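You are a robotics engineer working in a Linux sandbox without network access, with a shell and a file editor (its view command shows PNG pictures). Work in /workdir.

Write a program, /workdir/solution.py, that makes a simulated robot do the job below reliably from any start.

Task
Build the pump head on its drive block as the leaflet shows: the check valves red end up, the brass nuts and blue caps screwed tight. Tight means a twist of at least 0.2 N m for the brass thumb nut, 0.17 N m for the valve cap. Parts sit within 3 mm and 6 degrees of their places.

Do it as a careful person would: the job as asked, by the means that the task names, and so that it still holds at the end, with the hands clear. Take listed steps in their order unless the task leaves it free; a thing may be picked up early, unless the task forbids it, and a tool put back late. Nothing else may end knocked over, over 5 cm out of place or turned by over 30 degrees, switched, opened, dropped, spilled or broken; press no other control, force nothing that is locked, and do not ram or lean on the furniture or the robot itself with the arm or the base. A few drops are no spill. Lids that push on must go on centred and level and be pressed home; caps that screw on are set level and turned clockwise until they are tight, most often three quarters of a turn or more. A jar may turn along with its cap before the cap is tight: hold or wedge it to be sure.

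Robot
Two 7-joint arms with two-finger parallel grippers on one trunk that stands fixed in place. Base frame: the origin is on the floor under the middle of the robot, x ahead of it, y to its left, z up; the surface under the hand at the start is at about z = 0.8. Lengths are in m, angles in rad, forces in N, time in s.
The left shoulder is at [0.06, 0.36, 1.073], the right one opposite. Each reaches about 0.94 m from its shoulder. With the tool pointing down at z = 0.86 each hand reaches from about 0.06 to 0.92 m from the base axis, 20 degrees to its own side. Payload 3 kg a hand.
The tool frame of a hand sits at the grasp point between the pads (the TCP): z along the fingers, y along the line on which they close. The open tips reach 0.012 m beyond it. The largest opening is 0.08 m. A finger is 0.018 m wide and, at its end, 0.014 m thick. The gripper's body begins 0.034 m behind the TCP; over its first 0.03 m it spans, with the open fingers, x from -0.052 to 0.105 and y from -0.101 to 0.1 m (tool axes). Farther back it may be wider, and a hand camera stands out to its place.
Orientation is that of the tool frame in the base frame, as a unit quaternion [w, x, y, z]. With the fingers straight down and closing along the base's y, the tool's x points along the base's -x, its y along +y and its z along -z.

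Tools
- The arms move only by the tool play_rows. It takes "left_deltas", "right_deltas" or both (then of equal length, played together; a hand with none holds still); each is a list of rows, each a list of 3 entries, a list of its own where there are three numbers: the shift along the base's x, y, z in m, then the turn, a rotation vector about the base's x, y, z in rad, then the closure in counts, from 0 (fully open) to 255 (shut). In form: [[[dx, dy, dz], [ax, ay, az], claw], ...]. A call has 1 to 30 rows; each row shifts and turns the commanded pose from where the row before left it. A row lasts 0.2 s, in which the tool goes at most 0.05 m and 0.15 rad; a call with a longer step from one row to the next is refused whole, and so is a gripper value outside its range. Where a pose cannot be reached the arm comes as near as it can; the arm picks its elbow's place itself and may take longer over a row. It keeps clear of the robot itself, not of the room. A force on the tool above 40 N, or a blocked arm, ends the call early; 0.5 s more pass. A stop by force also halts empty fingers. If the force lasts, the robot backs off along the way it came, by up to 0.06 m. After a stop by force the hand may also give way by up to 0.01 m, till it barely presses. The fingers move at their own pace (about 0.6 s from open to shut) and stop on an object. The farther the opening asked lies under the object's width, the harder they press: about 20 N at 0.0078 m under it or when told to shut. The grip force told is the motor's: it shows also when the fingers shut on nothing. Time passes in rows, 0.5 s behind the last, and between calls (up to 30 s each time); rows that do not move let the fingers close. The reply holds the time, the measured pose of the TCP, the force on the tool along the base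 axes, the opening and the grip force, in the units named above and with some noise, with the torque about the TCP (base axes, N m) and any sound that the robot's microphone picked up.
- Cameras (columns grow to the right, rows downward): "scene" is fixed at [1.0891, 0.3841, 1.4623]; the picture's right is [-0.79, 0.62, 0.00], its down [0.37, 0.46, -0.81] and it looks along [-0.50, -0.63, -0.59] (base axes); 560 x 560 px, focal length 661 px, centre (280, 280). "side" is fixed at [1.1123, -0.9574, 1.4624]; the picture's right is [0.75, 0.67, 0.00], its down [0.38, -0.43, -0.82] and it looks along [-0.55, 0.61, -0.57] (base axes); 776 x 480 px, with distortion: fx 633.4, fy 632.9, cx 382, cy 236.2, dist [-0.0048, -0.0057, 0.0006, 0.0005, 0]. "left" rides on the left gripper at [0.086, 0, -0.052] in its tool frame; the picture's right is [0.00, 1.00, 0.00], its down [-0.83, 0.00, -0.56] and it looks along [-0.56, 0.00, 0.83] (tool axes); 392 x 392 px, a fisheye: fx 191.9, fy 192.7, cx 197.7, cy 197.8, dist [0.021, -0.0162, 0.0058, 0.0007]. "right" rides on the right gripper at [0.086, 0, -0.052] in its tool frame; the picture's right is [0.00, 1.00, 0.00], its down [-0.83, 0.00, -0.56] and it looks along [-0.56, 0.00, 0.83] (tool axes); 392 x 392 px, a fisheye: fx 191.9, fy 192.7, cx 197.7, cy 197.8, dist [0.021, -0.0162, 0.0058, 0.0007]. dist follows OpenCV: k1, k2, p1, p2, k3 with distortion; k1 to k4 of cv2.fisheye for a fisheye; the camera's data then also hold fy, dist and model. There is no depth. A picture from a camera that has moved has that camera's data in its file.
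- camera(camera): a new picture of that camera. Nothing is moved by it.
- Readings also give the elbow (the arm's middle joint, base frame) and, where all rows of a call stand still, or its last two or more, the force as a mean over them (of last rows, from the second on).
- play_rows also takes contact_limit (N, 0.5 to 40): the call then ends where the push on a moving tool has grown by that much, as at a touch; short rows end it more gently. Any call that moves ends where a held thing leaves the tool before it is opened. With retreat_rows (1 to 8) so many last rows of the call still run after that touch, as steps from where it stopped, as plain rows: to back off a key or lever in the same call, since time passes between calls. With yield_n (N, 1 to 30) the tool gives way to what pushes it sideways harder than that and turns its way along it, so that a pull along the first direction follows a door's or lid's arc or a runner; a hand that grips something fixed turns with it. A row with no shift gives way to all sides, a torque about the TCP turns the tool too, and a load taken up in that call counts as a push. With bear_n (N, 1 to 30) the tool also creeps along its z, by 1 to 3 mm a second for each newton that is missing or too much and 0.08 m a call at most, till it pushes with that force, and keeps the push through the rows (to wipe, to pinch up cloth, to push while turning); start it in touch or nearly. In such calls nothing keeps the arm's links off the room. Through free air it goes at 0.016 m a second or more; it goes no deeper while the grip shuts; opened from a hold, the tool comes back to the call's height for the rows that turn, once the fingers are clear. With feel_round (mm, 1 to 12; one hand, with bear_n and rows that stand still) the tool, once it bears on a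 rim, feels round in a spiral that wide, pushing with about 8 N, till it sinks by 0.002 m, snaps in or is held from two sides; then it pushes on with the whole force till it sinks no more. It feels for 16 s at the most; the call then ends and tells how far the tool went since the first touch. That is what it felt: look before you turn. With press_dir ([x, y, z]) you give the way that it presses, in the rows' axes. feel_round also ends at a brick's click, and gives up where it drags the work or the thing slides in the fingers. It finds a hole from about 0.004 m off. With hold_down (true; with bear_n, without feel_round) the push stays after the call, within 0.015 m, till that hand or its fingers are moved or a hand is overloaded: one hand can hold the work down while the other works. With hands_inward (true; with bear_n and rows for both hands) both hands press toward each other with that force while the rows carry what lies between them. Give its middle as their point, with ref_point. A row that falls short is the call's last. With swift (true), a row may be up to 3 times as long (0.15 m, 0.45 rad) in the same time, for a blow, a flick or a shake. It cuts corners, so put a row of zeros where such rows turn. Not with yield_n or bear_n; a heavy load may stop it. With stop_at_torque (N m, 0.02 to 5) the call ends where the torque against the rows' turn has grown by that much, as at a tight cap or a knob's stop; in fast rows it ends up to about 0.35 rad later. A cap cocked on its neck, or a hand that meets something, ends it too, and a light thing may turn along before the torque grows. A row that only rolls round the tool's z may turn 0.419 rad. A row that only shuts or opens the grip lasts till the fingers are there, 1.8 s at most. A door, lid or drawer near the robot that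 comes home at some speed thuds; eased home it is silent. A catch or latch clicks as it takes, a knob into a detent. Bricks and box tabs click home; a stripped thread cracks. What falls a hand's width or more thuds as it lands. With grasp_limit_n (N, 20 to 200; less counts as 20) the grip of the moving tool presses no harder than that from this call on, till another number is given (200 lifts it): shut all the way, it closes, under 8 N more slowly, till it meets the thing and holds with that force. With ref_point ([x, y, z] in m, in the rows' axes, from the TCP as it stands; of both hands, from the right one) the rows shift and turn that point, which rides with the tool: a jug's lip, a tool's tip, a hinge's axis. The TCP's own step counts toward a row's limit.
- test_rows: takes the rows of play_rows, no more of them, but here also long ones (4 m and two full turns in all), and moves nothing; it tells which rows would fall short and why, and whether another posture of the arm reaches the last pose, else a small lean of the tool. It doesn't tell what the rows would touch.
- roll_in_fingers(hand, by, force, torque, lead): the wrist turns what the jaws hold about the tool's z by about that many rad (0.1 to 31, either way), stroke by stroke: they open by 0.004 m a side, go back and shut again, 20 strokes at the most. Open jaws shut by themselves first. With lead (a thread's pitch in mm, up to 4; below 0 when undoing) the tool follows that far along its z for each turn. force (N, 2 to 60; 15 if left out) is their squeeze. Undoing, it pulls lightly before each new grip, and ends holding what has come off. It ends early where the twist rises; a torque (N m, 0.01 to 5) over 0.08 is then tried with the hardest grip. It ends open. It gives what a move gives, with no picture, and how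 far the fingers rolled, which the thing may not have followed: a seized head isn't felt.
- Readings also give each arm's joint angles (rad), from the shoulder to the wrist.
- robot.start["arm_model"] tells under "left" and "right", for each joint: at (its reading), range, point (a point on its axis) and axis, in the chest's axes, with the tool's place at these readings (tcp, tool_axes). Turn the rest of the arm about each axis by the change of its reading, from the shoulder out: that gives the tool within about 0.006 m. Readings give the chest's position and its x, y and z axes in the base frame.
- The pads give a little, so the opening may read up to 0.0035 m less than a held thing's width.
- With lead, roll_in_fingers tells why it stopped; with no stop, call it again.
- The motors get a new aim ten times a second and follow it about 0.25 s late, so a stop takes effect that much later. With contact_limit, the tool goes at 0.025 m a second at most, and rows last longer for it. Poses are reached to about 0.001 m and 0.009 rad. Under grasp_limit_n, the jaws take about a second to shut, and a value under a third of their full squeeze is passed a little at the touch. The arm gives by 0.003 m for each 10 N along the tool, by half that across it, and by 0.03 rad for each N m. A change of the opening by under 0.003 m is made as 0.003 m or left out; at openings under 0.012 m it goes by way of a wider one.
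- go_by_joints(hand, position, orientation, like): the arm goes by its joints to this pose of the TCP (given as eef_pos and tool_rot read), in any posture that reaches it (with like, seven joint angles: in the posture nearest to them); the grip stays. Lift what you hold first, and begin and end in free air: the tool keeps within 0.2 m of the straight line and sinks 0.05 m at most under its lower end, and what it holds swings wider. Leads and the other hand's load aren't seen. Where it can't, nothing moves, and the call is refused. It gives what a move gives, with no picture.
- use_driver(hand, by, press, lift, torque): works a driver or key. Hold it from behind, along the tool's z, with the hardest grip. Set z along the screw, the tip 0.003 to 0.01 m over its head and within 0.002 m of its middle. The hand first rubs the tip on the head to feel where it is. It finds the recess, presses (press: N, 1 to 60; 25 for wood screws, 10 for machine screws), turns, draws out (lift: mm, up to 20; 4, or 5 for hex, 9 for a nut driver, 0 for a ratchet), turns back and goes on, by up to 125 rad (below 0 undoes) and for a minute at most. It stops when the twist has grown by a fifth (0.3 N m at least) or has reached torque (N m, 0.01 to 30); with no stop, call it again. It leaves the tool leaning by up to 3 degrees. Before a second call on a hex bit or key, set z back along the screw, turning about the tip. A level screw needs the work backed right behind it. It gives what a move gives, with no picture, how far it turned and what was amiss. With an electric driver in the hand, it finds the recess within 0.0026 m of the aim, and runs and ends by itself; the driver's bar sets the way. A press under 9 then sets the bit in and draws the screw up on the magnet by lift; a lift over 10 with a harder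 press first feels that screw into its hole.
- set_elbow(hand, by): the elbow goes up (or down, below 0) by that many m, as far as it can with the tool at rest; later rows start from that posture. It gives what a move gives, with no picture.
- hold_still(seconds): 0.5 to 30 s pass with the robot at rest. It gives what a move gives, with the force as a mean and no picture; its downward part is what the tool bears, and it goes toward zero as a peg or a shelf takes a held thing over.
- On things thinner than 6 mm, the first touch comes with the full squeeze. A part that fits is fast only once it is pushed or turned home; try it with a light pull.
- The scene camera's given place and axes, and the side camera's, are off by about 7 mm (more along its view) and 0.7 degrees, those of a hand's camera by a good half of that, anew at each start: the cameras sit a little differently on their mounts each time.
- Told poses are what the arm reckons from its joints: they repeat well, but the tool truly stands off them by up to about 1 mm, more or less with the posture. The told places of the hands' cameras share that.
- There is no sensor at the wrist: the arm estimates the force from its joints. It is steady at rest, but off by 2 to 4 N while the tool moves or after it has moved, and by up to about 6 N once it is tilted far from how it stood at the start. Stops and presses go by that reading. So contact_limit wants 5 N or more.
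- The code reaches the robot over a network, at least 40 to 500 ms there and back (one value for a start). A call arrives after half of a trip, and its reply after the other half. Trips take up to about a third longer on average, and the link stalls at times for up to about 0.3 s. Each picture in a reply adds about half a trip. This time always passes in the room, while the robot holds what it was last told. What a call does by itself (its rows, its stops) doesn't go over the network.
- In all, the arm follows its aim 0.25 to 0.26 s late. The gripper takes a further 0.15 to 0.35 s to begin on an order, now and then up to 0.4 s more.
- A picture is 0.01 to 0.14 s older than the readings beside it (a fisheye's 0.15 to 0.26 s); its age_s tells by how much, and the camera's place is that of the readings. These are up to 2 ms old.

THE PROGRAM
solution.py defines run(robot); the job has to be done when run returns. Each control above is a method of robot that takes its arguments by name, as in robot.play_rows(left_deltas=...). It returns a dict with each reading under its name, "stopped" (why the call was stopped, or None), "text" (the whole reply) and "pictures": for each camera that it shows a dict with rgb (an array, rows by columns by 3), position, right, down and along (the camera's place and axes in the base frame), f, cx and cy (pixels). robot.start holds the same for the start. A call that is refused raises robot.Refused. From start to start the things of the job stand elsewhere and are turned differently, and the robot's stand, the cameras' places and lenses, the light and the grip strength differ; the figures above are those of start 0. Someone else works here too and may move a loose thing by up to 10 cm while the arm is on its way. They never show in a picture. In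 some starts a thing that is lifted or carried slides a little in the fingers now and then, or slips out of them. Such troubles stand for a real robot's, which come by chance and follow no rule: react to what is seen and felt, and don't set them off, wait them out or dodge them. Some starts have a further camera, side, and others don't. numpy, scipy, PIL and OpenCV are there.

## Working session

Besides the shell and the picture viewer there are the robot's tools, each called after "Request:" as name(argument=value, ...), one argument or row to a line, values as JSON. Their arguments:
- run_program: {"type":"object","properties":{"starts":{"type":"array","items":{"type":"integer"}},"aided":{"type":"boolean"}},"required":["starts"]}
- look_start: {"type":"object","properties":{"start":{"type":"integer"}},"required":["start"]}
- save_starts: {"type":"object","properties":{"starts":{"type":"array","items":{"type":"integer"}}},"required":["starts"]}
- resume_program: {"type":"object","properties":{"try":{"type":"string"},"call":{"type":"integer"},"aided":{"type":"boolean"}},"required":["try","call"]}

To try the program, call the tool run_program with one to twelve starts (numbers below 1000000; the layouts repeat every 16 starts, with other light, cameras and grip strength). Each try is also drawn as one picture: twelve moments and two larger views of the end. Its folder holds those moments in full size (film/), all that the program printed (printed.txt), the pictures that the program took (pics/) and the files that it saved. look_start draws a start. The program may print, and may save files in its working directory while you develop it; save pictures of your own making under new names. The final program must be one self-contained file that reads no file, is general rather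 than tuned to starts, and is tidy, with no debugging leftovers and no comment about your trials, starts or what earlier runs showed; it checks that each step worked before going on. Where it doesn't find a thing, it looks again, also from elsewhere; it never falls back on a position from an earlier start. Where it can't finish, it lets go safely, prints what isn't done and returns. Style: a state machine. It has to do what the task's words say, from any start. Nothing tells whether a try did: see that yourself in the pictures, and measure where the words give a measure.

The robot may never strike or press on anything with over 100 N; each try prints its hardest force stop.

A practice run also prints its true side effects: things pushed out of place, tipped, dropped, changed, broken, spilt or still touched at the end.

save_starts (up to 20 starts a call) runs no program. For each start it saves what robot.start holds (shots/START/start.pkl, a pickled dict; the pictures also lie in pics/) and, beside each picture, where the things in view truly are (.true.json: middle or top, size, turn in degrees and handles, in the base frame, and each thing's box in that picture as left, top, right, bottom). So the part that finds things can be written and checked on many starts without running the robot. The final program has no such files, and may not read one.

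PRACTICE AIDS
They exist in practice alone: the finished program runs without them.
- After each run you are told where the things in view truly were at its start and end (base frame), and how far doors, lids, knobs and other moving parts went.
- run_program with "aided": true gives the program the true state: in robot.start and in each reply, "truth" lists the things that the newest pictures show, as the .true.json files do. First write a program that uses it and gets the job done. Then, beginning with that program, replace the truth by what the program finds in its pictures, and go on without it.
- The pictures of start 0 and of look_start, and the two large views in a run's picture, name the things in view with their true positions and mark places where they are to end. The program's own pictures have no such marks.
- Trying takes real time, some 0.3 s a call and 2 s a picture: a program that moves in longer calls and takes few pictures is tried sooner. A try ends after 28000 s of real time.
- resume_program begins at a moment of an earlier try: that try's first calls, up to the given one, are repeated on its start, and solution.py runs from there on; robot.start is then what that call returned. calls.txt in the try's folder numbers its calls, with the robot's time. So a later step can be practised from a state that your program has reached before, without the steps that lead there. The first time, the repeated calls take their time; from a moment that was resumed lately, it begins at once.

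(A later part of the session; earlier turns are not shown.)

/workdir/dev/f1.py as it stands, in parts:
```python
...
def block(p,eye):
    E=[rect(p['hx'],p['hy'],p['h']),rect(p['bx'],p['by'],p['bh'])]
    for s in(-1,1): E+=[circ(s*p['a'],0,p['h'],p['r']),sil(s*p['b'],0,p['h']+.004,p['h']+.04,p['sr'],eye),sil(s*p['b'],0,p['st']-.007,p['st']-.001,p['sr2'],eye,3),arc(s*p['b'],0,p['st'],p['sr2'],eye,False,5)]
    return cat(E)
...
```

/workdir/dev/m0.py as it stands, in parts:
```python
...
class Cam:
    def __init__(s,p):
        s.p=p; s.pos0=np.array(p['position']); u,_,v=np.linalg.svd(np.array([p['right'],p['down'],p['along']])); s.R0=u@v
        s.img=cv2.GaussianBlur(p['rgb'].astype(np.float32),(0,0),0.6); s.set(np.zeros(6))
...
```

```bash
mkdir -p /workdir/src; cd /workdir/src; cat > 00_head.py <<'EOF'
"""Builds the pump head on its drive block, in the order of the leaflet.

The hand cameras find the parts by their colours and outlines, and are calibrated on the
drive block.  A state machine then takes each part through the same stages: locate it, bring
it within easy reach if need be, pick it, fit it, and check the result.
Lengths are in metres, angles in radians, poses are 4 x 4 matrices in the base frame.
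"""
import itertools
import math

import cv2
import numpy as np
from scipy.spatial.transform import Rotation

BENCH = 0.8
UP = np.array([0.0, 0.0, 1.0])


class Trouble(Exception):
    """A step did not go as planned."""


# ---------------------------------------------------------------------------- geometry

def frame(shift=(0, 0, 0), turn=(0, 0, 0)):
    pose = np.eye(4)
    pose[:3, :3] = Rotation.from_rotvec(turn).as_matrix()
    pose[:3, 3] = shift
    return pose


def upright(x, y, z, yaw=0.0):
    return frame((x, y, z), (0, 0, yaw))


def inverse(pose):
    return np.linalg.inv(pose)


def apply(pose, points):
    return np.asarray(points) @ pose[:3, :3].T + pose[:3, 3]


def nudged(pose, shift=(0, 0, 0), turn=(0, 0, 0), about=None):
    """The pose turned about a point (its own origin if none) and shifted, in base axes."""
    about = pose[:3, 3] if about is None else about
    return frame(about + np.asarray(shift), turn) @ frame(-about) @ pose


def turn_between(a, b):
    return Rotation.from_matrix(b[:3, :3] @ a[:3, :3].T).as_rotvec()


def yaw_of(pose):
    return math.atan2(pose[1, 0], pose[0, 0])


def tilt_of(pose):
    return math.acos(min(1.0, max(-1.0, pose[2, 2])))


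def wrap(angle):
    return (angle + math.pi) % math.tau - math.pi


def norm(vectors):
    return np.linalg.norm(vectors, axis=-1)


def unit(vectors):
    return vectors / (norm(vectors)[..., None] + 1e-12)


def heading(angle):
    return np.stack([np.cos(angle), np.sin(angle), np.zeros_like(angle, dtype=float)], -1)

EOF
cat > 10_shapes.py <<'EOF'

# ---------------------------------------------------------------------------- shapes

def ring(radius, z, pitch):
    """Points on a circle, with their tangents and outward normals."""
    count = max(12, round(math.tau * radius / pitch))
    out = heading(np.arange(count) * math.tau / count)
    return radius * out + z * UP, np.cross(UP, out), out


def segment(a, b, out, pitch):
    """Points on a line, with their tangents and outward normals."""
    count = max(2, round(norm(b - a) / pitch))
    along = (np.arange(count)[:, None] + 0.5) / count
    return a + along * (b - a), np.tile(unit(b - a), (count, 1)), np.tile(out, (count, 1))


def slab(start, step, low, high):
    """Where start + t * step enters and leaves the interval from low to high."""
    step = np.where(np.abs(step) < 1e-9, 1e-9, step)
    a, b = (low - start) / step, (high - start) / step
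    return np.minimum(a, b), np.maximum(a, b)


class Box:
    """A box on the z axis of its place.  `edges` names the outlines that show well."""
    dark = False

    def __init__(self, length, width, z0, z1, edges="", place=None, pitch=0.004):
        self.low = np.array([-length / 2, -width / 2, z0])
        self.high = np.array([length / 2, width / 2, z1])
        self.edges, self.pitch = edges.split(), pitch
        self.place = np.eye(4) if place is None else place

    def outline(self, eye):
        for name, z in (("top", self.high[2]), ("foot", self.low[2])):
            if name not in self.edges:
                continue
            for out in heading(np.arange(4) * math.pi / 2):
                along = np.cross(UP, out)
                middle = out * self.high + z * UP
                half = along * (abs(along @ self.high) - 0.005)
                yield segment(middle - half, middle + half, out, self.pitch)

    def hides(self, points, eye, grown):
        enter, leave = slab(points, eye - points, self.low - grown, self.high + grown)
        return np.maximum(enter.max(1), 0) < np.minimum(leave.min(1), 1)

    def cloud(self):
        counts = np.ceil((self.high - self.low) / (2 * self.pitch)).astype(int) + 1
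        grid = np.array(list(itertools.product(*map(np.linspace, self.low, self.high, counts))))
        return grid[(np.isclose(grid, self.low) | np.isclose(grid, self.high)).any(1)]


class Rod:
    """A cylinder along the z axis of its place."""
    dark = False

    def __init__(self, x, radius, z0, z1, edges="", turn=(0, 0, 0), z=0.0):
        self.radius, self.z0, self.z1, self.edges = radius, z0, z1, edges.split()
        self.place = frame((x, 0, z), turn)

    def outline(self, eye):
        if "top" in self.edges:
            yield ring(self.radius, self.z1, 0.002)
        if "foot" in self.edges:
            yield ring(self.radius, self.z0, 0.002)
        away = math.hypot(eye[0], eye[1])
        if "side" in self.edges and away > 2 * self.radius:
            for sign in (-1, 1):
                out = heading(math.atan2(eye[1], eye[0]) + sign * math.acos(self.radius / away))
                foot = out * self.radius
                yield segment(foot + self.z0 * UP, foot + self.z1 * UP, out, 0.003)

    def hides(self, points, eye, grown):
        step = eye - points
        enter, leave = slab(points[:, 2], step[:, 2], self.z0 - grown, self.z1 + grown)
        a = (step[:, :2] ** 2).sum(1) + 1e-12
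        b = (step[:, :2] * points[:, :2]).sum(1) / a
        root = b * b - ((points[:, :2] ** 2).sum(1) - (self.radius + grown) ** 2) / a
        half = np.sqrt(np.maximum(root, 0))
        enter = np.maximum(np.maximum(enter, -b - half), 0)
        return (root > 0) & (enter < np.minimum(np.minimum(leave, half - b), 1))

    def cloud(self):
        levels = np.linspace(self.z0, self.z1, math.ceil((self.z1 - self.z0) / 0.008) + 1)
        return np.vstack([ring(self.radius, z, 0.005)[0] for z in levels])


class Hole:
    """The dark mouth of a bore in a face that looks up (or down)."""
    dark = True

    def __init__(self, x, radius, z, facing=1):
        self.radius, self.facing, self.place = radius, facing, frame((x, 0, z))

    def outline(self, eye):
        if self.facing * unit(eye)[2] > 0.35:
            yield ring(self.radius, 0.0, 0.0015)


class Shape:
    """A kind of thing: its solids and holes, and the colour of its `painted` solids."""

    def __init__(self, name, solids, holes=(), colour=None, painted=None, is_round=False):
        self.name, self.solids, self.holes = name, list(solids), list(holes)
        self.colour, self.is_round = colour, is_round
        self.painted = self.solids if painted is None else self.solids[:painted]
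        self.cloud = np.vstack([apply(s.place, s.cloud()) for s in self.solids])
        self.low, self.high = self.cloud.min(0), self.cloud.max(0)
        self.middle = (self.low + self.high) / 2
        self.radius = norm(self.cloud - self.middle).max()
        self.height = self.high[2]

    def hides(self, points, eye, grown):
        hidden = np.zeros(len(points), bool)
        for solid in self.solids:
            into = inverse(solid.place)
            hidden |= solid.hides(apply(into, points), apply(into, eye), grown)
        return hidden

    def outline(self, eye):
        """Edge points seen from `eye`, their tangents and normals, and which rim a hole."""
        found = []
        for piece in self.solids + self.holes:
            turn = piece.place[:3, :3].T
            for points, along, out in piece.outline(apply(inverse(piece.place), eye)):
                found.append((apply(piece.place, points), along @ turn, out @ turn,
                              np.full(len(points), piece.dark)))
        columns = [np.concatenate(column) for column in zip(*found)]
        shown = ~self.hides(columns[0], eye, -0.0003)
        return [column[shown] for column in columns]


BORE_X, STUD_X = 0.025, 0.068
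BOTH = (-1, 1)
BLOCK = Shape(
    "drive block",
    [Box(0.2, 0.11, 0, 0.012, "top"), Box(0.16, 0.046, 0.012, 0.05, "top")]
    + [Rod(s * STUD_X, 0.0029, 0.05, 0.105, "side") for s in BOTH],
    [Hole(s * BORE_X, 0.0077, 0.05) for s in BOTH], "green", 1)
PISTON = Shape(
    "piston",
    [Rod(0, 0.0069, 0, 0.038, "top side"), Rod(0, 0.0025, 0.038, 0.066, "top side")],
    is_round=True)
PLATE = Shape(
    "wash plate", [Box(0.156, 0.032, 0, 0.018, "top")],
    [Hole(s * x, r, 0.018) for s in BOTH for x, r in ((STUD_X, 0.0034), (BORE_X, 0.003))], "tan")
SEAL = Shape(
    "piston seal", [Rod(0, 0.0069, 0, 0.0088, "top foot side")], [Hole(0, 0.0028, 0.0088)],
    "orange", is_round=True)
HEAD = Shape(
    "pump head",
    [Box(0.156, 0.032, 0, 0.028, "top")]
    + [Rod(s * BORE_X, 0.0079, 0.028, 0.042, "top side") for s in BOTH],
    [Hole(s * x, r, z) for s in BOTH
     for x, r, z in ((STUD_X, 0.0034, 0.028), (BORE_X, 0.0053, 0.0417))])
NUT = Shape(
    "brass thumb nut", [Rod(0, 0.0128, 0.005, 0.017, "top side"), Rod(0, 0.008, 0, 0.005)],
    [Hole(0, 0.0033, 0.017)], "brass", is_round=True)
VALVE = Shape(
    "check valve",
    [Rod(0, 0.0049, 0.016, 0.024, "top foot side"), Rod(0, 0.0049, 0, 0.016, "side")],
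    colour="red", painted=1, is_round=True)
CAP = Shape(
    "valve cap", [Rod(0, 0.0113, 0, 0.026, "top foot side")], [Hole(0, 0.0031, 0.0255)],
    "blue", is_round=True)
LINK = Shape(
    "link capillary",
    [Rod(s * BORE_X, 0.0065, 0.008, 0.024, "top foot side") for s in BOTH]
    + [Rod(s * BORE_X, 0.0027, 0, 0.008) for s in BOTH]
    + [Rod(s * BORE_X, 0.0015, 0.024, 0.04) for s in BOTH]
    + [Rod(0, 0.0015, -0.019, 0.019, "side", (0, math.pi / 2, 0), 0.0452)],
    colour="tan", painted=2)
POCKET_DEPTH = 0.006
PISTON_POCKETS, VALVE_POCKETS = (-0.075, -0.03), (-0.0175, 0.0175)
PISTON_HOLDER = Shape(
    "piston holder", [Box(0.189, 0.04, 0, 0.02, "top")],
    [Hole(x, 0.004, 0.02) for x in (0.02, 0.07)], "white")
VALVE_HOLDER = Shape(
    "valve holder", [Box(0.075, 0.036, 0, 0.015, "top")],
    [Hole(x, 0.006, 0.015) for x in VALVE_POCKETS], "white")
LEAFLET = Shape(
    "leaflet",
    [Box(0.42, 0.297, -0.002, 0, "top", frame((0, -0.028, 0.133), (1.1, 0, 0)), 0.008),
     Box(0.3, 0.19, 0, 0.004, pitch=0.01), Box(0.1, 0.08, 0, 0.15, "", frame((0, 0.03, 0)), 0.01)],
    colour="white", painted=1)


class Thing:
    """One thing on the bench, in a hand or on the block."""

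    def __init__(self, shape, pose):
        self.shape, self.pose = shape, pose

    @property
    def middle(self):
        return apply(self.pose, self.shape.middle)

    def cloud(self):
        return apply(self.pose, self.shape.cloud)

    def hides(self, points, eye, grown=0.0005):
        sight = unit(points - eye)
        if norm(np.cross(sight, self.middle - eye)).min(initial=1.0) > self.shape.radius:
            return np.zeros(len(points), bool)
        into = inverse(self.pose)
        return self.shape.hides(apply(into, points), apply(into, eye), grown)

EOF
cat > 20_view.py <<'EOF'

# ---------------------------------------------------------------------------- pictures

CAMERA_AT = np.array([0.0865, 0.0, -0.052])


def finger_boxes(opening):
    """The fingers in the tool frame, as (low corner, high corner)."""
    boxes = []
    for sign in BOTH:
        for wide, inner, outer, z0, z1 in ((0.0092, 0, 0.014, -0.012, 0.012),
                                           (0.0115, 0.003, 0.021, -0.018, -0.008),
                                           (0.0115, 0.003, 0.028, -0.034, -0.018)):
            y0, y1 = sorted(sign * (opening / 2 + y) for y in (inner, outer))
            boxes.append((np.array([-wide, y0, z0]), np.array([wide, y1, z1])))
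    return boxes


PALM = (np.array([-0.032, -0.102, -0.1]), np.array([0.032, 0.102, -0.034]))


def sample(image, pixels, order=cv2.INTER_LINEAR):
    """The image's values at any array of pixel places."""
    flat = pixels.reshape(-1, 2).astype(np.float32)
    padded = np.zeros((max(1, math.ceil(len(flat) / 512)) * 512, 2), np.float32)
    padded[:len(flat)] = flat
    values = cv2.remap(image, padded.reshape(-1, 512, 2), None, order,
                       borderMode=cv2.BORDER_REPLICATE)
    values = values.reshape(len(padded), -1)[:len(flat)]
    return values.reshape(pixels.shape[:-1] + image.shape[2:])


class Mount:
    """How a hand camera truly sits, against its told place: shift and turn in its own axes."""

    def __init__(self):
        self.error = np.zeros(6)
        self.pose = np.eye(4)

    def correct(self, step):
        self.error = self.error + step
        self.pose = frame(self.error[:3], self.error[3:])


class View:
    """A picture of a hand camera, with the hand's state when it was taken."""

    def __init__(self, picture, mount, tool, opening):
        left, _, right = np.linalg.svd(np.array([picture[k] for k in ("right", "down", "along")]).T)
        self.told = frame(picture["position"])
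        self.told[:3, :3] = left @ right
        self.mount, self.tool, self.opening = mount, tool, opening
        self.focal = np.array([picture["f"], picture["fy"]])
        self.centre = np.array([picture["cx"], picture["cy"]])
        self.lens = np.append(np.asarray(picture["dist"])[3::-1], 1.0)
        self.rgb = np.asarray(picture["rgb"])[..., :3].astype(np.float32)
        smooth = cv2.GaussianBlur(self.rgb, (0, 0), 0.6)
        self.slopes = [cv2.Scharr(smooth, -1, *way, scale=1 / 32) for way in ((1, 0), (0, 1))]
        self.maps = {}

    @property
    def pose(self):
        return self.told @ self.mount.pose

    @property
    def eye(self):
        return self.pose[:3, 3]

    def project(self, points):
        local = apply(inverse(self.pose), points)
        aside = np.hypot(local[..., 0], local[..., 1]) + 1e-12
        angle = np.arctan2(aside, local[..., 2])
        scale = angle * np.polyval(self.lens, angle * angle) / aside
        return local[..., :2] * scale[..., None] * self.focal + self.centre

    def shows(self, points, margin=3.0):
        """Which points lie in the picture and are not behind the hand."""
        pixels = self.project(points)
        last = np.array(self.rgb.shape[1::-1]) - 1 - margin
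        shown = ((pixels > margin) & (pixels < last)).all(1)
        shown &= norm((pixels - self.centre) / self.focal) < 1.04 - margin / self.focal[0]
        into = inverse(self.tool)
        local, eye = apply(into, points[shown]), apply(into, self.eye)
        free = np.ones(len(local), bool)
        for low, high in finger_boxes(self.opening + 0.002) + [PALM]:
            enter, leave = slab(local, eye - local, low - 0.001, high + 0.001)
            free &= np.maximum(enter.max(1), 0) >= np.minimum(leave.min(1), 1)
        shown[shown] = free
        return shown

    def edge_choices(self, pixels, normals, dark, reach):
        """Edges across each normal, within `reach` pixels: their offsets and their merits."""
        steps = np.arange(-math.ceil(2 * reach) - 1, math.ceil(2 * reach) + 2) / 2
        places = pixels[:, None] + steps[:, None] * normals[:, None]
        gx, gy = (sample(slope, places, cv2.INTER_CUBIC) for slope in self.slopes)
        nx, ny = normals[:, 0, None, None], normals[:, 1, None, None]
        across = gx * nx + gy * ny
        strength = norm(across)
        before, here, after = strength[:, :-2], strength[:, 1:-1], strength[:, 2:]
        peak = (here > before) & (here >= after)
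        peak &= ~dark[:, None] | (across.sum(-1)[:, 1:-1] > 0)
        offsets = steps[1:-1] + peak * 0.25 * (after - before) / np.maximum(
            2 * here - before - after, 1e-6)
        clean = np.maximum(here - 1.2 * norm(gx * ny - gy * nx)[:, 1:-1] - 2.0, 0)
        return offsets, peak * clean / (clean + 8.0)


# ---------------------------------------------------------------------------- fitting outlines

ON_BENCH = np.array([0.01, 0.01, 0.0004, 0.002, 0.002, 0.2])
MOUNT_SPREAD = np.array([0.004] * 3 + [0.007] * 3)
ARM_SPREAD = np.array([0.0002] * 3 + [0.0007] * 3)
PIXEL_NOISE = 0.6


class Match:
    """A thing's outline in one view, with the picture's edges near it."""

    def __init__(self, thing, view, blockers, reach):
        eye = view.eye
        points, along, out, dark = thing.shape.outline(apply(inverse(thing.pose), eye))
        points = apply(thing.pose, points)
        shown = view.shows(points)
        for other in blockers:
            if other is not thing:
                shown &= ~other.hides(points, eye)
        points, self.dark, turn = points[shown], dark[shown], thing.pose[:3, :3].T
        self.pixels = view.project(points)
        slope = (view.project(points[:, None] + 1e-5 * np.eye(3)) - self.pixels[:, None]) / 1e-5
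        tangent = np.einsum("ni,nij->nj", along[shown] @ turn, slope)
        normals = unit(tangent[:, ::-1] * [1, -1])
        gain = np.einsum("nij,nj->ni", slope, normals)
        sign = np.where((gain * (out[shown] @ turn)).sum(1) < 0, -1.0, 1.0)[:, None]
        normals, gain = normals * sign, gain * sign
        self.offsets, self.merits = view.edge_choices(self.pixels, normals, self.dark, reach)
        self.by_thing = np.hstack([gain, np.cross(points - thing.middle, gain)])
        axes = view.pose[:3, :3]
        self.by_camera = -np.hstack([gain @ axes, np.cross(points - eye, gain) @ axes])

    def pull(self, moved, blur):
        """Where the edges draw each point, once it has moved so far, and how firmly."""
        near = self.merits * np.exp(-0.5 * ((self.offsets - moved[:, None]) / blur) ** 2)
        total = near.sum(1) + 1e-9
        return (near * self.offsets).sum(1) / total, total / (total + 0.15)


def fit(things, views, spread=ON_BENCH, reach=5.0, blockers=(), calibrate=False, axes=None):
    """Moves the things till their outlines lie on the edges in the views.

    `spread` tells how far each may plausibly shift and turn, along `axes` (the base's if none).
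    With `calibrate` the cameras' mounts are corrected along with them.
    """
    axes = np.kron(np.eye(2), np.eye(3) if axes is None else axes)
    mounts = list(dict.fromkeys(view.mount for view in views)) if calibrate else []
    owners = list(things) + mounts + (list(views) if len(views) > 1 else [])
    slot = {owner: np.arange(6) + 6 * i for i, owner in enumerate(owners)}
    stiffness = np.diag(np.tile(ARM_SPREAD ** -2.0, len(owners)))
    so_far = np.zeros(6 * len(owners))
    for thing in things:
        stiffness[np.ix_(slot[thing], slot[thing])] = axes @ np.diag(spread ** -2.0) @ axes.T
    for mount in mounts:
        stiffness[slot[mount], slot[mount]] = MOUNT_SPREAD ** -2.0
        so_far[slot[mount]] = mount.error
    for span in (reach, max(2.5, reach / 2), 2.0):
        terms = []
        for thing, view in itertools.product(things, views):
            match = Match(thing, view, blockers, span)
            cameras = [owner for owner in (view.mount, view) if owner in slot]
            terms.append((match, np.concatenate([slot[o] for o in [thing] + cameras]),
                          np.hstack([match.by_thing] + [match.by_camera] * len(cameras))))
        step = np.zeros(len(so_far))
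        for blur in np.geomspace(0.6 * span, 0.7, 7):
            normal, force = stiffness.copy(), -stiffness @ so_far
            for match, columns, rows in terms:
                target, weight = match.pull(rows @ step[columns], blur)
                weighted = rows.T * weight / PIXEL_NOISE ** 2
                normal[np.ix_(columns, columns)] += weighted @ rows
                force[columns] += weighted @ target
            step = np.linalg.solve(normal, force)
        for thing in things:
            move = step[slot[thing]]
            thing.pose = nudged(thing.pose, move[:3], move[3:], thing.middle)
        for mount in mounts:
            mount.correct(step[slot[mount]])
        for owner in list(things) + mounts:
            so_far[slot[owner]] += step[slot[owner]]


def support(thing, views, blockers=()):
    """The share of the thing's outline that lies on edges in the views (0 if it hardly shows)."""
    found = []
    for view in views:
        match = Match(thing, view, blockers, 2.0)
        found.append(match.pull(np.zeros(len(match.pixels)), 0.7)[1])
    found = np.concatenate(found) if found else []
    return float(np.mean(found)) if len(found) >= 8 else 0.0

EOF
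cat > 40_arm.py <<'EOF'

# ---------------------------------------------------------------------------- the arms

FULL_OPENING = 0.08
UPPER_ARM, FOREARM, ELBOW_SET = 0.3266, 0.3928, 0.0825
WRIST_BACK, WRIST_ASIDE = 0.207, 0.088
HAND_BOXES = [PALM] + [(np.array(low), np.array(high)) for low, high in (
    ((-0.052, -0.025, -0.085), (-0.03, 0.025, -0.036)),
    ((0.06, -0.022, -0.09), (0.105, 0.022, -0.034)),
    ((0.03, -0.015, -0.1), (0.06, 0.015, -0.055)),
    ((-0.085, -0.085, -0.145), (0.085, 0.085, -0.1)))]
CARRY_HEIGHT = BENCH + 0.06
HIGH = BENCH + 0.34


def pose_of(stance):
    """The tool's pose for a stance: x, y, z, the heading of its camera side, lean and roll.

    The fingers lean toward the camera side, about the line on which they close.
    """
    pose = frame(stance[:3])
    pose[:3, :3] = Rotation.from_euler("ZYX", stance[3:] * [1, -1, 1] + [0, 0, math.pi]).as_matrix()
    return pose


def stance_of(pose):
    yaw, pitch, roll = Rotation.from_matrix(pose[:3, :3]).as_euler("ZYX")
    return np.append(pose[:3, 3], [yaw, -pitch, wrap(roll - math.pi)])


def stance_at(point, yaw, lean=0.0):
    return np.append(point, [yaw, lean, 0.0])


def stance_with_eye(eye, yaw, lean):
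    return stance_at(eye - apply(pose_of(stance_at((0, 0, 0), yaw, lean)), CAMERA_AT), yaw, lean)


def raised(stance, by):
    return stance + [0, 0, by, 0, 0, 0]


def between(a, b, shift=0.04, turn=0.14):
    """Evenly spaced stances from just after a up to b."""
    count = max(1, math.ceil(norm(b[:3] - a[:3]) / shift), math.ceil(norm(b[3:] - a[3:]) / turn))
    return [a + (b - a) * (i + 1) / count for i in range(count)]


def box_gap(points, low, high):
    beyond = np.maximum(low - points, points - high)
    return norm(np.maximum(beyond, 0)) + np.minimum(beyond.max(-1), 0)


def line_gap(points, a, b):
    along = np.clip((points - a) @ (b - a) / ((b - a) @ (b - a)), 0, 1)
    return norm(points - a - along[:, None] * (b - a))


def corners(low, high):
    return np.array(list(itertools.product(*zip(low, high))))


class Arm:
    """One arm: its reach, its room to move, its moves, its grip and its camera."""

    def __init__(self, robot, side, readings):
        self.robot, self.side, self.readings = robot, side, readings
        model = robot.start["arm_model"][side]
        self.shoulder = np.add(robot.start["chest position"], model["point"][0])
        sign = math.copysign(1, np.dot(model["axis"][6], model["tool_axes"][2]))
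        self.roll_range = sorted(sign * limit for limit in model["range"][6])
        self.mount = Mount()
        self.aim = self.pose
        self.claw = 0
        self.held, self.hold = None, None

    # Readings

    def reading(self, name):
        return self.readings[f"{self.side}_{name}"]

    @property
    def pose(self):
        turn = Rotation.from_quat(np.roll(self.reading("tool_rot"), -1))
        return frame(self.reading("eef_pos"), turn.as_rotvec())

    @property
    def stance(self):
        return stance_of(self.aim)

    @property
    def opening(self):
        return self.reading("grip_width")

    def call(self, control, **arguments):
        reply = getattr(self.robot, control)(**arguments)
        self.readings.update(reply)
        if self.held:
            self.held.pose = self.pose @ self.hold
        return reply

    def look(self):
        picture = self.call("camera", camera=self.side)["pictures"][self.side]
        return View(picture, self.mount, self.pose, self.opening)

    # Reach and room

    def posture(self, pose):
        """Wrist, elbow, stretch to spare and wrist roll to spare, with the elbow up."""
        axis = pose[:3, 2]
        hub = pose[:3, 3] - WRIST_BACK * axis
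        back = self.shoulder - hub
        for _ in range(4):
            aside = unit(back - (back @ axis) * axis)
            wrist = hub + WRIST_ASIDE * aside
            span = norm(wrist - self.shoulder)
            ahead = (wrist - self.shoulder) / span
            above = unit(UP - ahead[2] * ahead)
            out = (span ** 2 + UPPER_ARM ** 2 - FOREARM ** 2) / (2 * span)
            elbow = self.shoulder + out * ahead + math.sqrt(max(UPPER_ARM ** 2 - out ** 2, 0)) * above
            back = elbow + ELBOW_SET * above - wrist
        low, high = self.roll_range
        roll = math.atan2(np.cross(aside, pose[:3, 0]) @ axis, aside @ pose[:3, 0])
        roll_spare = (high - low) / 2 - abs(wrap(roll - (high + low) / 2))
        return wrist, elbow, min(UPPER_ARM + FOREARM - span, span - 0.26), roll_spare

    def spare_reach(self, stance):
        """How much farther the arm could stretch here; below 0 where it can't take the stance."""
        _, _, stretch, roll = self.posture(pose_of(stance))
        return stretch if roll > 0.15 else -1.0

    def room(self, stance, cloud, opening, load=True):
        """The least gap from the arm (and its load) to a cloud of points, and to the bench."""
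        pose = pose_of(stance)
        boxes = HAND_BOXES + finger_boxes(opening)
        local = apply(inverse(pose), cloud)
        local = local[norm(local - [0, 0, -0.05]) < 0.2]
        gaps = [box_gap(local, low, high).min(initial=0.05) for low, high in boxes]
        floor = apply(pose, np.vstack([corners(*box) for box in boxes]))[:, 2].min() - BENCH
        if self.held and load:
            shape = self.held.shape
            inside = apply(inverse(self.hold), local)
            gaps.append(box_gap(inside, shape.low, shape.high).min(initial=0.05))
        wrist, elbow, _, _ = self.posture(pose)
        tall = cloud[cloud[:, 2] > min(wrist[2], pose[2, 3] + 0.1) - 0.12]
        across = unit(np.cross(pose[:3, 2], elbow - wrist))
        for a, b, radius in ((apply(pose, (0, 0, -0.15)), apply(pose, (0, 0, -0.24)), 0.058),
                             (wrist - 0.06 * across, wrist + 0.06 * across, 0.072),
                             (wrist, elbow, 0.08)):
            gaps.append(line_gap(tall, a, b).min(initial=1.0) - radius)
        return min(gaps), floor

    def can_take(self, stance, cloud, opening, gap=0.012, spare=0.004):
        return self.spare_reach(stance) > spare and min(self.room(stance, cloud, opening)) > gap

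    def lowest_point(self, stance):
        """The height of the finger tips, or of the load's underside."""
        tips = stance[2] - 0.015
        if not self.held:
            return tips
        return min(tips, apply(pose_of(stance) @ self.hold, self.held.shape.cloud)[:, 2].min())

    # Moves

    def play(self, stances, **options):
        """Plays rows through the stances.  Returns why the robot stopped early, or None."""
        for first in range(0, len(stances), 30):
            rows = []
            for pose in map(pose_of, stances[first:first + 30]):
                rows.append([(pose[:3, 3] - self.aim[:3, 3]).tolist(),
                             turn_between(self.aim, pose).tolist(), self.claw])
                self.aim = pose
            reply = self.call("play_rows", **{f"{self.side}_deltas": rows}, **options)
            if reply["stopped"]:
                self.aim = self.pose
                return reply["stopped"]
        return None

    def slide(self, goal, step=0.02, **options):
        """Goes straight to a stance close by."""
        start = self.stance
        goal = np.append(goal[:3], start[3:] + wrap(goal[3:] - start[3:]))
        return self.play(between(start, goal, step), **options)

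    def routes(self, start, goal):
        """Ways to a goal, the plainest first: up, across (by a further point) and down."""
        turn = wrap(goal[3] - start[3])
        ends = [np.concatenate([goal[:3], [start[3] + by], goal[4:]])
                for by in (turn, turn - math.copysign(math.tau, turn))]
        lowest = max(s[2] + max(0, CARRY_HEIGHT - self.lowest_point(s)) for s in (start, goal))
        heights = [lowest] + [z for z in BENCH + np.arange(0.1, 0.43, 0.03) if z > lowest + 0.01]
        middle = (start[:2] + goal[:2]) / 2
        inward = unit(self.shoulder[:2] - middle)
        detours = [middle + inward * a + inward[::-1] * [b, -b] for a, b in (
            (0.1, 0), (-0.1, 0), (0, 0), (0.1, 0.15), (0.1, -0.15), (-0.15, 0.15), (-0.15, -0.15))]
        for height, end in itertools.product(heights, ends):
            first, last = raised(start, height - start[2]), raised(end, height - end[2])
            yield [first, last, end]
            for detour, share in itertools.product(detours, (1, 0, 0.5)):
                if height in heights[2::3]:
                    yield [first, np.append(detour, (first + share * (last - first))[2:]), last, end]

    def route(self, goal, cloud, start=None):
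        """A way to the goal that is within reach and clear of the cloud, or None."""
        start = self.stance if start is None else start
        for points in self.routes(start, goal):
            across = points[:1] + [s for a, b in zip(points, points[1:-1]) for s in between(a, b, 0.02, 0.1)]
            upward = between(start, points[0], 0.02)[1:] + between(points[-2], points[-1], 0.02)
            if (all(self.spare_reach(s) > 0.001 for s in across + upward)
                    and all(min(self.room(s, cloud, self.opening)) > 0.01 for s in across)
                    and all(self.room(s, cloud, self.opening, False)[0] > 0 for s in upward)):
                return [start] + points
        return None

    def travel(self, goal, cloud):
        points = self.route(goal, cloud)
        if points is None:
            raise Trouble(f"the {self.side} arm has no clear way")
        stances = []
        for a, b in zip(points, points[1:]):
            if norm(b - a) > 1e-4:
                stances += between(a, b, 0.04 if norm((b - a)[:2]) > 1e-4 else 0.025) + [b]
        stop = self.play(stances)
        if stop:
            raise Trouble(f"the {self.side} arm was {stop}")
        if norm(self.pose[:3, 3] - goal[:3]) > 0.006:
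            self.aim = self.pose
            raise Trouble(f"the {self.side} arm fell short")

    def settle(self, goal, shift=0.0003, turn=0.004, tries=4):
        """Trims the pose in free air.  The arm ignores tiny steps, so each goes by a small hop."""
        target = pose_of(goal)
        self.slide(goal)
        for _ in range(tries):
            miss, twist = self.pose[:3, 3] - goal[:3], turn_between(target, self.pose)
            if norm(miss * [1, 1, 0.4]) < shift and norm(twist * [0.5, 0.5, 1]) < turn:
                return
            self.aim = nudged(target, 0.8 * miss, 0.8 * twist)
            self.play([goal + [0, 0, 0.003, 0.02, 0, 0], goal])

    def open_to(self, opening):
        self.claw = int(np.clip(round(255 * (1 - opening / FULL_OPENING)), 0, 255))
        self.play([self.stance])

EOF
cat > ../dev/build.sh <<'EOF'
#!/bin/bash
# usage: build.sh [extra files...]  -> solution.py
cd /workdir; cat src/[0-9]*.py > dev/lib.py; cat dev/lib.py "$@" > solution.py; python3 -m py_compile solution.py
EOF
chmod +x ../dev/build.sh
cat > ../dev/rec.py <<'EOF'


import pickle
REC = []
_look = Arm.look
def _rec_look(self):
    reply = self.call("camera", camera=self.side)
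    picture = reply["pictures"][self.side]
    REC.append(dict(side=self.side, picture=picture, tool=self.pose, opening=self.opening, tag=getattr(Arm, 'tag', ''),
                    truth=reply.get('truth'), mount=self.mount.error.copy(), time=reply['time_s'],
                    held=(self.held.shape.name, self.hold.copy()) if self.held else None,
                    q=self.reading('joint angles'), elbow=self.reading('elbow')))
    view = View(picture, self.mount, self.pose, self.opening); view.index = len(REC) - 1
    return view
Arm.look = _rec_look
def save_rec(): pickle.dump(REC, open('rec.pkl', 'wb'))
EOF
cat > ../dev/e_high.py <<'EOF'

def run(robot):
    readings = dict(robot.start)
    arms = [Arm(robot, s, readings) for s in ('left', 'right')]
    none = np.zeros((0, 3))
    park = lambda a: stance_at((0.40, math.copysign(0.52, a.shoulder[1]), HIGH + 0.04), math.pi, 0.0)
    for a in arms:
        a.slide(raised(a.stance, max(0, HIGH - a.stance[2]))); a.travel(park(a), none)
    for a in arms:
        s = math.copysign(1, a.shoulder[1])
        for x, y, yaw in ((0.45, 0.5, math.pi), (0.45, 0.15, math.pi), (0.72, 0.15, s * 1.57), (0.72, 0.5, s * 1.57)):
            g = stance_with_eye(np.array([x, s * y, 0]), yaw, 0.3); g[2] = HIGH
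            a.travel(g, none); a.look()
            print(np.round(a.posture(a.pose)[1], 3), a.reading('elbow'), a.reading('joint angles'), np.round(a.posture(a.pose)[2:], 3))
        a.travel(park(a), none)
    save_rec()
EOF
../dev/build.sh dev/rec.py dev/e_high.py; cd /workdir/dev; python3 -c "
from lib import *
s=np.array([.5,.1,1,2.5,.3,.1]); P=pose_of(s); print(stance_of(P)); print(pose_of(stance_at((0,0,0),math.pi)).round(2)); print(pose_of(stance_at((0,0,0),0,.5)).round(2))
import pickle; d=pickle.load(open('../shots/0/start.pkl','rb'))
class R: start=d
for s in ('left','right'):
    a=Arm(R,s,d); print(a.roll_range,a.posture(a.pose),d[s+'_elbow'],d[s+'_joint angles'])
print([ (s.name,len(s.cloud)) for s in (BLOCK,LEAFLET,HEAD,CAP,PISTON_HOLDER)], LEAFLET.low,LEAFLET.high)
"
```

```text
[0.5 0.1 1.  2.5 0.3 0.1]
[[-1.  0.  0.  0.]
 [ 0.  1.  0.  0.]
 [ 0.  0. -1.  0.]
 [ 0.  0.  0.  1.]]
[[ 0.88 -0.    0.48  0.  ]
 [ 0.   -1.   -0.    0.  ]
 [ 0.48  0.   -0.88  0.  ]
 [ 0.    0.    0.    1.  ]]
[-2.07694, 3.64774] (array([0.55962435, 0.17601813, 1.2816    ]), array([0.19923645, 0.30877307, 1.36399252]), np.float64(0.147488455693643), 1.7239973631041967) [0.2008, 0.312, 1.364] [0.29, 0.216, 0.07, 1.777, -0.016, 1.148, 0.363]
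[-3.64774, 2.07694] (array([ 0.37004239, -0.4103665 ,  1.3223    ]), array([-0.01158237, -0.34826836,  1.39156905]), np.float64(0.14104340231965268), 2.2382466297779935) [-0.0121, -0.3491, 1.391] [-0.154, -0.478, -0.007, 2.438, -0.003, 1.183, -0.159]
[('drive block', 1552), ('leaflet', 1658), ('pump head', 426), ('valve cap', 70), ('piston holder', 416)] [-0.21       -0.09535902 -0.00025149] [0.21       0.095      0.26534429]
```

Request:
run_program(
  starts=[0,1,6,7],
  aided=true,
)

```text
start 0: the program crashed; ended at 11 s after 6 calls; force stops 0; side effects: none; picture: runs/006_start0/film.png
truly, at the start (base frame, m): pump drive block middle [0.619, -0.279, 0.852], turned 94.0 degrees; wash plate middle [0.785, -0.438, 0.809], turned -46.0 degrees; pump head middle [0.604, -0.436, 0.821], turned 10.0 degrees; piston middle [0.595, -0.059, 0.839], turned 89.0 degrees; piston seal middle [0.702, 0.066, 0.804], turned -74.0 degrees; check valve middle [0.745, -0.029, 0.812], turned -171.0 degrees; piston middle [0.595, -0.014, 0.839], turned 89.0 degrees; piston seal middle [0.447, -0.086, 0.804], turned -173.0 degrees; check valve middle [0.464, 0.067, 0.812], turned -112.0 degrees; link capillary middle [0.48, -0.117, 0.823], turned -107.0 degrees; brass thumb nut middle [0.68, -0.01, 0.808], turned -44.0 degrees; valve cap middle [0.731, -0.246, 0.813], turned -17.0 degrees; brass thumb nut middle [0.52, -0.225, 0.808], turned -12.0 degrees; valve cap middle [0.803, -0.079, 0.813], turned -148.0 degrees; leaflet middle [0.395, -0.581, 0.933], turned 86.0 degrees; piston holder middle [0.596, 0.016, 0.81], turned 89.0 degrees
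truly, at the end (base frame, m): pump drive block middle [0.619, -0.279, 0.852], turned 94.0 degrees; wash plate middle [0.785, -0.438, 0.809], turned -46.0 degrees; pump head middle [0.604, -0.436, 0.821], turned 10.0 degrees; piston middle [0.595, -0.059, 0.839], turned 89.0 degrees; piston seal middle [0.702, 0.066, 0.804], turned -74.0 degrees; check valve middle [0.745, -0.029, 0.812], turned -171.0 degrees; piston middle [0.595, -0.014, 0.839], turned 89.0 degrees; piston seal middle [0.447, -0.086, 0.804], turned -173.0 degrees; check valve middle [0.464, 0.067, 0.812], turned -112.0 degrees; link capillary middle [0.48, -0.117, 0.823], turned -107.0 degrees; brass thumb nut middle [0.68, -0.01, 0.808], turned -44.0 degrees; valve cap middle [0.731, -0.246, 0.813], turned -17.0 degrees; brass thumb nut middle [0.52, -0.225, 0.808], turned -12.0 degrees; valve cap middle [0.803, -0.079, 0.813], turned -148.0 degrees; leaflet middle [0.395, -0.581, 0.933], turned 86.0 degrees
Traceback (most recent call last):
  File "solution.py", line 755, in run
    a.travel(g, none); a.look()
                       ~~~~~~^^
  File "solution.py", line 736, in _rec_look
    truth=reply.get('truth'), mount=self.mount.error.copy(), time=reply['time_s'],
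                                                                  ~~~~~^^^^^^^^^^
KeyError: 'time_s'

start 1: the program crashed; ended at 12 s after 6 calls; force stops 0; side effects: none; picture: runs/006_start1/film.png
truly, at the start (base frame, m): pump drive block middle [0.665, -0.298, 0.852], turned -67.0 degrees; wash plate middle [0.819, -0.367, 0.809], turned 91.0 degrees; pump head middle [0.612, -0.525, 0.821], turned 67.0 degrees; piston middle [0.535, -0.092, 0.839], turned 124.0 degrees; piston seal middle [0.899, 0.036, 0.804], turned 69.0 degrees; check valve middle [0.827, -0.142, 0.812], turned 143.0 degrees; piston middle [0.51, -0.055, 0.839], turned 124.0 degrees; piston seal middle [0.927, -0.228, 0.804], turned 151.0 degrees; check valve middle [0.547, 0.198, 0.812], turned 43.0 degrees; link capillary middle [0.673, 0.132, 0.823], turned -164.0 degrees; brass thumb nut middle [0.727, -0.111, 0.808], turned 102.0 degrees; valve cap middle [0.902, 0.141, 0.813], turned -106.0 degrees; brass thumb nut middle [0.61, -0.036, 0.808], turned 127.0 degrees; valve cap middle [0.834, -0.22, 0.813], turned 128.0 degrees; leaflet middle [0.434, -0.412, 0.933], turned 89.0 degrees; piston holder middle [0.493, -0.03, 0.81], turned 124.0 degrees
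truly, at the end (base frame, m): pump drive block middle [0.665, -0.298, 0.852], turned -67.0 degrees; wash plate middle [0.819, -0.367, 0.809], turned 91.0 degrees; pump head middle [0.612, -0.525, 0.821], turned 67.0 degrees; piston middle [0.535, -0.092, 0.839], turned 124.0 degrees; piston seal middle [0.899, 0.036, 0.804], turned 69.0 degrees; check valve middle [0.827, -0.142, 0.812], turned 143.0 degrees; piston middle [0.51, -0.055, 0.839], turned 124.0 degrees; piston seal middle [0.927, -0.228, 0.804], turned 151.0 degrees; check valve middle [0.547, 0.198, 0.812], turned 43.0 degrees; link capillary middle [0.673, 0.132, 0.823], turned -164.0 degrees; brass thumb nut middle [0.727, -0.111, 0.808], turned 102.0 degrees; valve cap middle [0.902, 0.141, 0.813], turned -106.0 degrees; brass thumb nut middle [0.61, -0.036, 0.808], turned 127.0 degrees; valve cap middle [0.834, -0.22, 0.813], turned 128.0 degrees; leaflet middle [0.434, -0.412, 0.933], turned 89.0 degrees
Traceback (most recent call last):
  File "solution.py", line 755, in run
    a.travel(g, none); a.look()
                       ~~~~~~^^
  File "solution.py", line 736, in _rec_look
    truth=reply.get('truth'), mount=self.mount.error.copy(), time=reply['time_s'],
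                                                                  ~~~~~^^^^^^^^^^
KeyError: 'time_s'

start 6: the program crashed; ended at 11 s after 6 calls; force stops 0; side effects: none; picture: runs/006_start6/film.png
truly, at the start (base frame, m): pump drive block middle [0.724, 0.131, 0.852], turned -90.0 degrees; wash plate middle [0.763, 0.414, 0.809], turned 8.0 degrees; pump head middle [0.596, 0.345, 0.821], turned -115.0 degrees; piston middle [0.779, -0.05, 0.839], turned -90.0 degrees; piston seal middle [0.565, -0.165, 0.804], turned -60.0 degrees; check valve middle [0.58, 0.094, 0.812], turned 138.0 degrees; piston middle [0.779, -0.095, 0.839], turned -90.0 degrees; piston seal middle [0.859, -0.194, 0.804], turned -153.0 degrees; check valve middle [0.632, -0.27, 0.812], turned -57.0 degrees; link capillary middle [0.531, -0.091, 0.823], turned 158.0 degrees; brass thumb nut middle [0.448, 0.083, 0.808], turned 107.0 degrees; valve cap middle [0.816, 0.046, 0.813], turned 86.0 degrees; brass thumb nut middle [0.513, 0.136, 0.808], turned 174.0 degrees; valve cap middle [0.531, 0.046, 0.813], turned 118.0 degrees; check valve holder middle [0.7, -0.06, 0.807], turned -90.0 degrees; piston holder middle [0.779, -0.125, 0.81], turned -90.0 degrees
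truly, at the end (base frame, m): pump drive block middle [0.724, 0.131, 0.852], turned -90.0 degrees; wash plate middle [0.763, 0.414, 0.809], turned 8.0 degrees; pump head middle [0.596, 0.345, 0.821], turned -115.0 degrees; piston middle [0.779, -0.05, 0.839], turned -90.0 degrees; piston seal middle [0.565, -0.165, 0.804], turned -60.0 degrees; check valve middle [0.58, 0.094, 0.812], turned 138.0 degrees; piston middle [0.779, -0.095, 0.839], turned -90.0 degrees; piston seal middle [0.859, -0.194, 0.804], turned -153.0 degrees; check valve middle [0.632, -0.27, 0.812], turned -57.0 degrees; link capillary middle [0.531, -0.091, 0.823], turned 158.0 degrees; brass thumb nut middle [0.448, 0.083, 0.808], turned 107.0 degrees; valve cap middle [0.816, 0.046, 0.813], turned 86.0 degrees; brass thumb nut middle [0.513, 0.136, 0.808], turned 174.0 degrees; valve cap middle [0.531, 0.046, 0.813], turned 118.0 degrees
Traceback (most recent call last):
  File "solution.py", line 755, in run
    a.travel(g, none); a.look()
                       ~~~~~~^^
  File "solution.py", line 736, in _rec_look
    truth=reply.get('truth'), mount=self.mount.error.copy(), time=reply['time_s'],
                                                                  ~~~~~^^^^^^^^^^
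KeyError: 'time_s'

start 7: the program crashed; ended at 11 s after 6 calls; force stops 0; side effects: none; picture: runs/006_start7/film.png
truly, at the start (base frame, m): pump drive block middle [0.727, -0.25, 0.852], turned -166.0 degrees; wash plate middle [0.639, -0.625, 0.809], turned -154.0 degrees; pump head middle [0.676, -0.466, 0.821], turned 58.0 degrees; piston middle [0.543, -0.051, 0.839], turned 93.0 degrees; piston seal middle [0.609, 0.004, 0.804], turned 15.0 degrees; check valve middle [0.595, -0.101, 0.812], turned 44.0 degrees; piston middle [0.541, -0.006, 0.839], turned 93.0 degrees; piston seal middle [0.58, -0.154, 0.804], turned -80.0 degrees; check valve middle [0.906, -0.089, 0.812], turned 130.0 degrees; link capillary middle [0.751, -0.024, 0.823], turned 4.0 degrees; brass thumb nut middle [0.573, -0.194, 0.808], turned -108.0 degrees; valve cap middle [0.401, 0.033, 0.813], turned 47.0 degrees; brass thumb nut middle [0.748, -0.068, 0.808], turned 147.0 degrees; valve cap middle [0.632, 0.057, 0.813], turned -30.0 degrees; leaflet middle [0.44, -0.523, 0.933], turned 90.0 degrees; piston holder middle [0.539, 0.024, 0.81], turned 93.0 degrees
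truly, at the end (base frame, m): pump drive block middle [0.727, -0.25, 0.852], turned -166.0 degrees; wash plate middle [0.639, -0.625, 0.809], turned -154.0 degrees; pump head middle [0.676, -0.466, 0.821], turned 58.0 degrees; piston middle [0.543, -0.051, 0.839], turned 93.0 degrees; piston seal middle [0.609, 0.004, 0.804], turned 15.0 degrees; check valve middle [0.595, -0.101, 0.812], turned 44.0 degrees; piston middle [0.541, -0.006, 0.839], turned 93.0 degrees; piston seal middle [0.58, -0.154, 0.804], turned -80.0 degrees; check valve middle [0.906, -0.089, 0.812], turned 130.0 degrees; link capillary middle [0.751, -0.024, 0.823], turned 4.0 degrees; brass thumb nut middle [0.573, -0.194, 0.808], turned -108.0 degrees; valve cap middle [0.401, 0.033, 0.813], turned 47.0 degrees; brass thumb nut middle [0.748, -0.068, 0.808], turned 147.0 degrees; valve cap middle [0.632, 0.057, 0.813], turned -30.0 degrees; leaflet middle [0.44, -0.523, 0.933], turned 90.0 degrees
Traceback (most recent call last):
  File "solution.py", line 755, in run
    a.travel(g, none); a.look()
                       ~~~~~~^^
  File "solution.py", line 736, in _rec_look
    truth=reply.get('truth'), mount=self.mount.error.copy(), time=reply['time_s'],
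                                                                  ~~~~~^^^^^^^^^^
KeyError: 'time_s'
```

```bash
cd /workdir; python3 - <<'EOF'
import re
p='src/40_arm.py'; s=open(p).read()
s=s.replace('''        picture = self.call("camera", camera=self.side)["pictures"][self.side]
        return View(picture, self.mount, self.pose, self.opening)
''','''        picture = self.call("camera", camera=self.side)["pictures"][self.side]
        return View(picture, self.mount, self.pose, self.opening)

    def viewpoint(self, target, cloud, yaw, lean, slant, distance, yaw_cost=0.5):
        """The clear stance nearest to a wish: to see `target` from so far, at such a slant."""
        grid = np.array(list(itertools.product(
            yaw + np.arange(-12, 12) * math.tau / 24, {lean, -0.5, -0.25, 0.0, 0.3, 0.6, 0.8},
            {slant, -0.6, -0.3, 0.0, 0.3, 0.6, 0.9}, distance * np.array([1, 1.2, 1.5, 1.9, 2.4]))))
        off_centre = grid[:, 2] + grid[:, 1] - CAMERA_SLANT
        grid = grid[(off_centre > -0.68) & (off_centre < 0.35)]
        cost = np.abs(grid - [yaw, lean, slant, distance]) @ [yaw_cost, 1.0, 1.0, 1.5 / distance]
        for yaw, lean, slant, distance in grid[np.argsort(cost)]:
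            eye = target + distance * (math.sin(slant) * heading(yaw) + math.cos(slant) * UP)
            if norm(eye - self.shoulder) < 1.0:
                stance = stance_with_eye(eye, yaw, lean)
                if self.can_take(stance, cloud, self.opening):
                    return stance
        return None
''')
open(p,'w').write(s)
p='src/20_view.py'; s=open(p).read()
s=s.replace("CAMERA_AT = np.array([0.0865, 0.0, -0.052])\n","CAMERA_AT = np.array([0.0865, 0.0, -0.052])\nCAMERA_SLANT = 0.597\n")
open(p,'w').write(s)
p='dev/rec.py'; s=open(p).read()
s=s.replace("time=reply['time_s']","time=self.readings['time_s']")
s+='''
SHAPES = {'pump drive block': BLOCK, 'wash plate': PLATE, 'pump head': HEAD, 'piston': PISTON, 'piston seal': SEAL, 'check valve': VALVE,
          'link capillary': LINK, 'brass thumb nut': NUT, 'valve cap': CAP, 'leaflet': LEAFLET, 'piston holder': PISTON_HOLDER, 'check valve holder': VALVE_HOLDER}
def true_things(lists):
    out = {}
    for L in lists:
        for t in L or []:
            if t['name'] in SHAPES:
                out[(t['name'], round(t['centre'][0], 2), round(t['centre'][1], 2))] = Thing(SHAPES[t['name']], upright(*t['centre'][:2], t['foot_top_z'][0], math.radians(t['yaw'])))
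    return list(out.values())
'''
open(p,'w').write(s)
EOF
cat > dev/e_high.py <<'EOF'

def run(robot):
    readings = dict(robot.start)
    arms = [Arm(robot, s, readings) for s in ('left', 'right')]
    none = np.zeros((0, 3))
    park = lambda a: stance_at((0.40, math.copysign(0.52, a.shoulder[1]), HIGH + 0.04), math.pi, 0.0)
    for a in arms:
        a.slide(raised(a.stance, max(0, HIGH - a.stance[2]))); a.travel(park(a), none)
    Arm.tag = 'high'
    for a in arms:
        s = math.copysign(1, a.shoulder[1])
        for x, y, yaw in ((0.45, 0.5, math.pi), (0.45, 0.15, math.pi), (0.72, 0.15, -s * 1.57), (0.72, 0.5, -s * 1.57)):
            g = stance_with_eye(np.array([x, s * y, 0]), yaw, 0.3); g[2] = HIGH
            a.travel(g, none); a.look()
        a.travel(park(a), none)
    things = true_things([robot.start['truth']] + [r['truth'] for r in REC])
    if not any(t.shape is LEAFLET for t in things):
        things.append(Thing(LEAFLET, upright(1.0, 0.37, BENCH, -1.57)))
    cloud = np.vstack([t.cloud() for t in things])
    block = [t for t in things if t.shape is BLOCK][0]
    top = apply(block.pose, (0, 0, 0.05))
    for a in arms:
        s = math.copysign(1, a.shoulder[1])
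        Arm.tag = 'cal'
        out = math.atan2(*(top - a.shoulder)[1::-1])
        for yaw, lean, slant, dist in ((-1.57, 0, 0.55, 0.17), (3.14, 0, 0.55, 0.17), (1.57, 0, 0.55, 0.17), (0.0, 0, 0.55, 0.17), (0.0, 0.5, 0, 0.2), (1.57, 0, 0, 0.14), (3.14, -0.3, 0.8, 0.2)):
            g = a.viewpoint(top, cloud, out - s * yaw, lean, slant, dist)
            if g is not None and a.route(g, cloud):
                a.travel(g, cloud); a.look()
        Arm.tag = 'low'
        for x, y in ((0.48, 0.1), (0.66, 0.1), (0.85, 0.1), (0.85, 0.33), (0.66, 0.33), (0.48, 0.33), (0.52, 0.56), (0.78, 0.56)):
            g = a.viewpoint(np.array([x, s * y, BENCH]), cloud, a.stance[3], 0.3, 0.0, 0.24, 0.1)
            if g is not None and a.route(g, cloud):
                a.travel(g, cloud); a.look()
        a.travel(park(a), cloud)
    save_rec()
EOF
cat > dev/mock.py <<'EOF'
"""kinematic stand-in for the robot, to catch plain bugs before a real run"""
import pickle, json, glob, numpy as np, sys
from scipy.spatial.transform import Rotation as Rot
class Mock:
    class Refused(Exception): pass
    def __init__(s,n):
        s.start=pickle.load(open(f'/workdir/shots/{n}/start.pkl','rb'))
        s.start['truth']=[t for f in glob.glob(f'/workdir/shots/{n}/pics/*.true.json') for t in json.load(open(f))['things']]
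        s.r={k:v for k,v in s.start.items() if k not in('pictures','arm_model','truth')}; s.calls=0
    def play_rows(s,**k):
        s.calls+=1
        for h in('left','right'):
            rows=k.get(h+'_deltas')
            if not rows: continue
            assert 1<=len(rows)<=30; json.dumps(rows)
            p=np.array(s.r[h+'_eef_pos']); R=Rot.from_quat(np.roll(s.r[h+'_tool_rot'],-1))
            for d,a,c in rows:
                assert np.linalg.norm(d)<=.05 and np.linalg.norm(a)<=.15,(d,a)
                p=p+d; R=Rot.from_rotvec(a)*R
            s.r[h+'_eef_pos']=p.tolist(); s.r[h+'_tool_rot']=np.roll(R.as_quat(),1).tolist(); s.r[h+'_grip_width']=.08*(1-c/255); s.r['time_s']+=.2*len(rows)+.7
        return dict(s.r,pictures={})
    def camera(s,camera): s.calls+=1; return dict(pictures={camera:s.start['pictures'][camera]},stopped=None,text='',truth=s.start['truth'])
if __name__=='__main__':
    import runpy,time,os
    os.makedirs('/tmp/mock',exist_ok=True); os.chdir('/tmp/mock')
    g=runpy.run_path('/workdir/solution.py')
    for n in map(int,sys.argv[1:]):
        m=Mock(n); t=time.time(); g['run'](m); print(n,'calls',m.calls,'sim',round(m.r['time_s']),'cpu',round(time.time()-t,1),len(g['REC'])); g['REC'].clear()
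EOF
dev/build.sh dev/rec.py dev/e_high.py; python3 dev/mock.py 0 1 6 7 15
```

```text
Traceback (most recent call last):
  File "/workdir/dev/mock.py", line 28, in <module>
    m=Mock(n); t=time.time(); g['run'](m); print(n,'calls',m.calls,'sim',round(m.r['time_s']),'cpu',round(time.time()-t,1),len(g['REC'])); g['REC'].clear()
                              ~~~~~~~~^^^
  File "/workdir/solution.py", line 804, in run
    a.travel(park(a), cloud)
    ~~~~~~~~^^^^^^^^^^^^^^^^
  File "/workdir/solution.py", line 717, in travel
    raise Trouble(f"the {self.side} arm has no clear way")
<run_path>.Trouble: the right arm has no clear way
```

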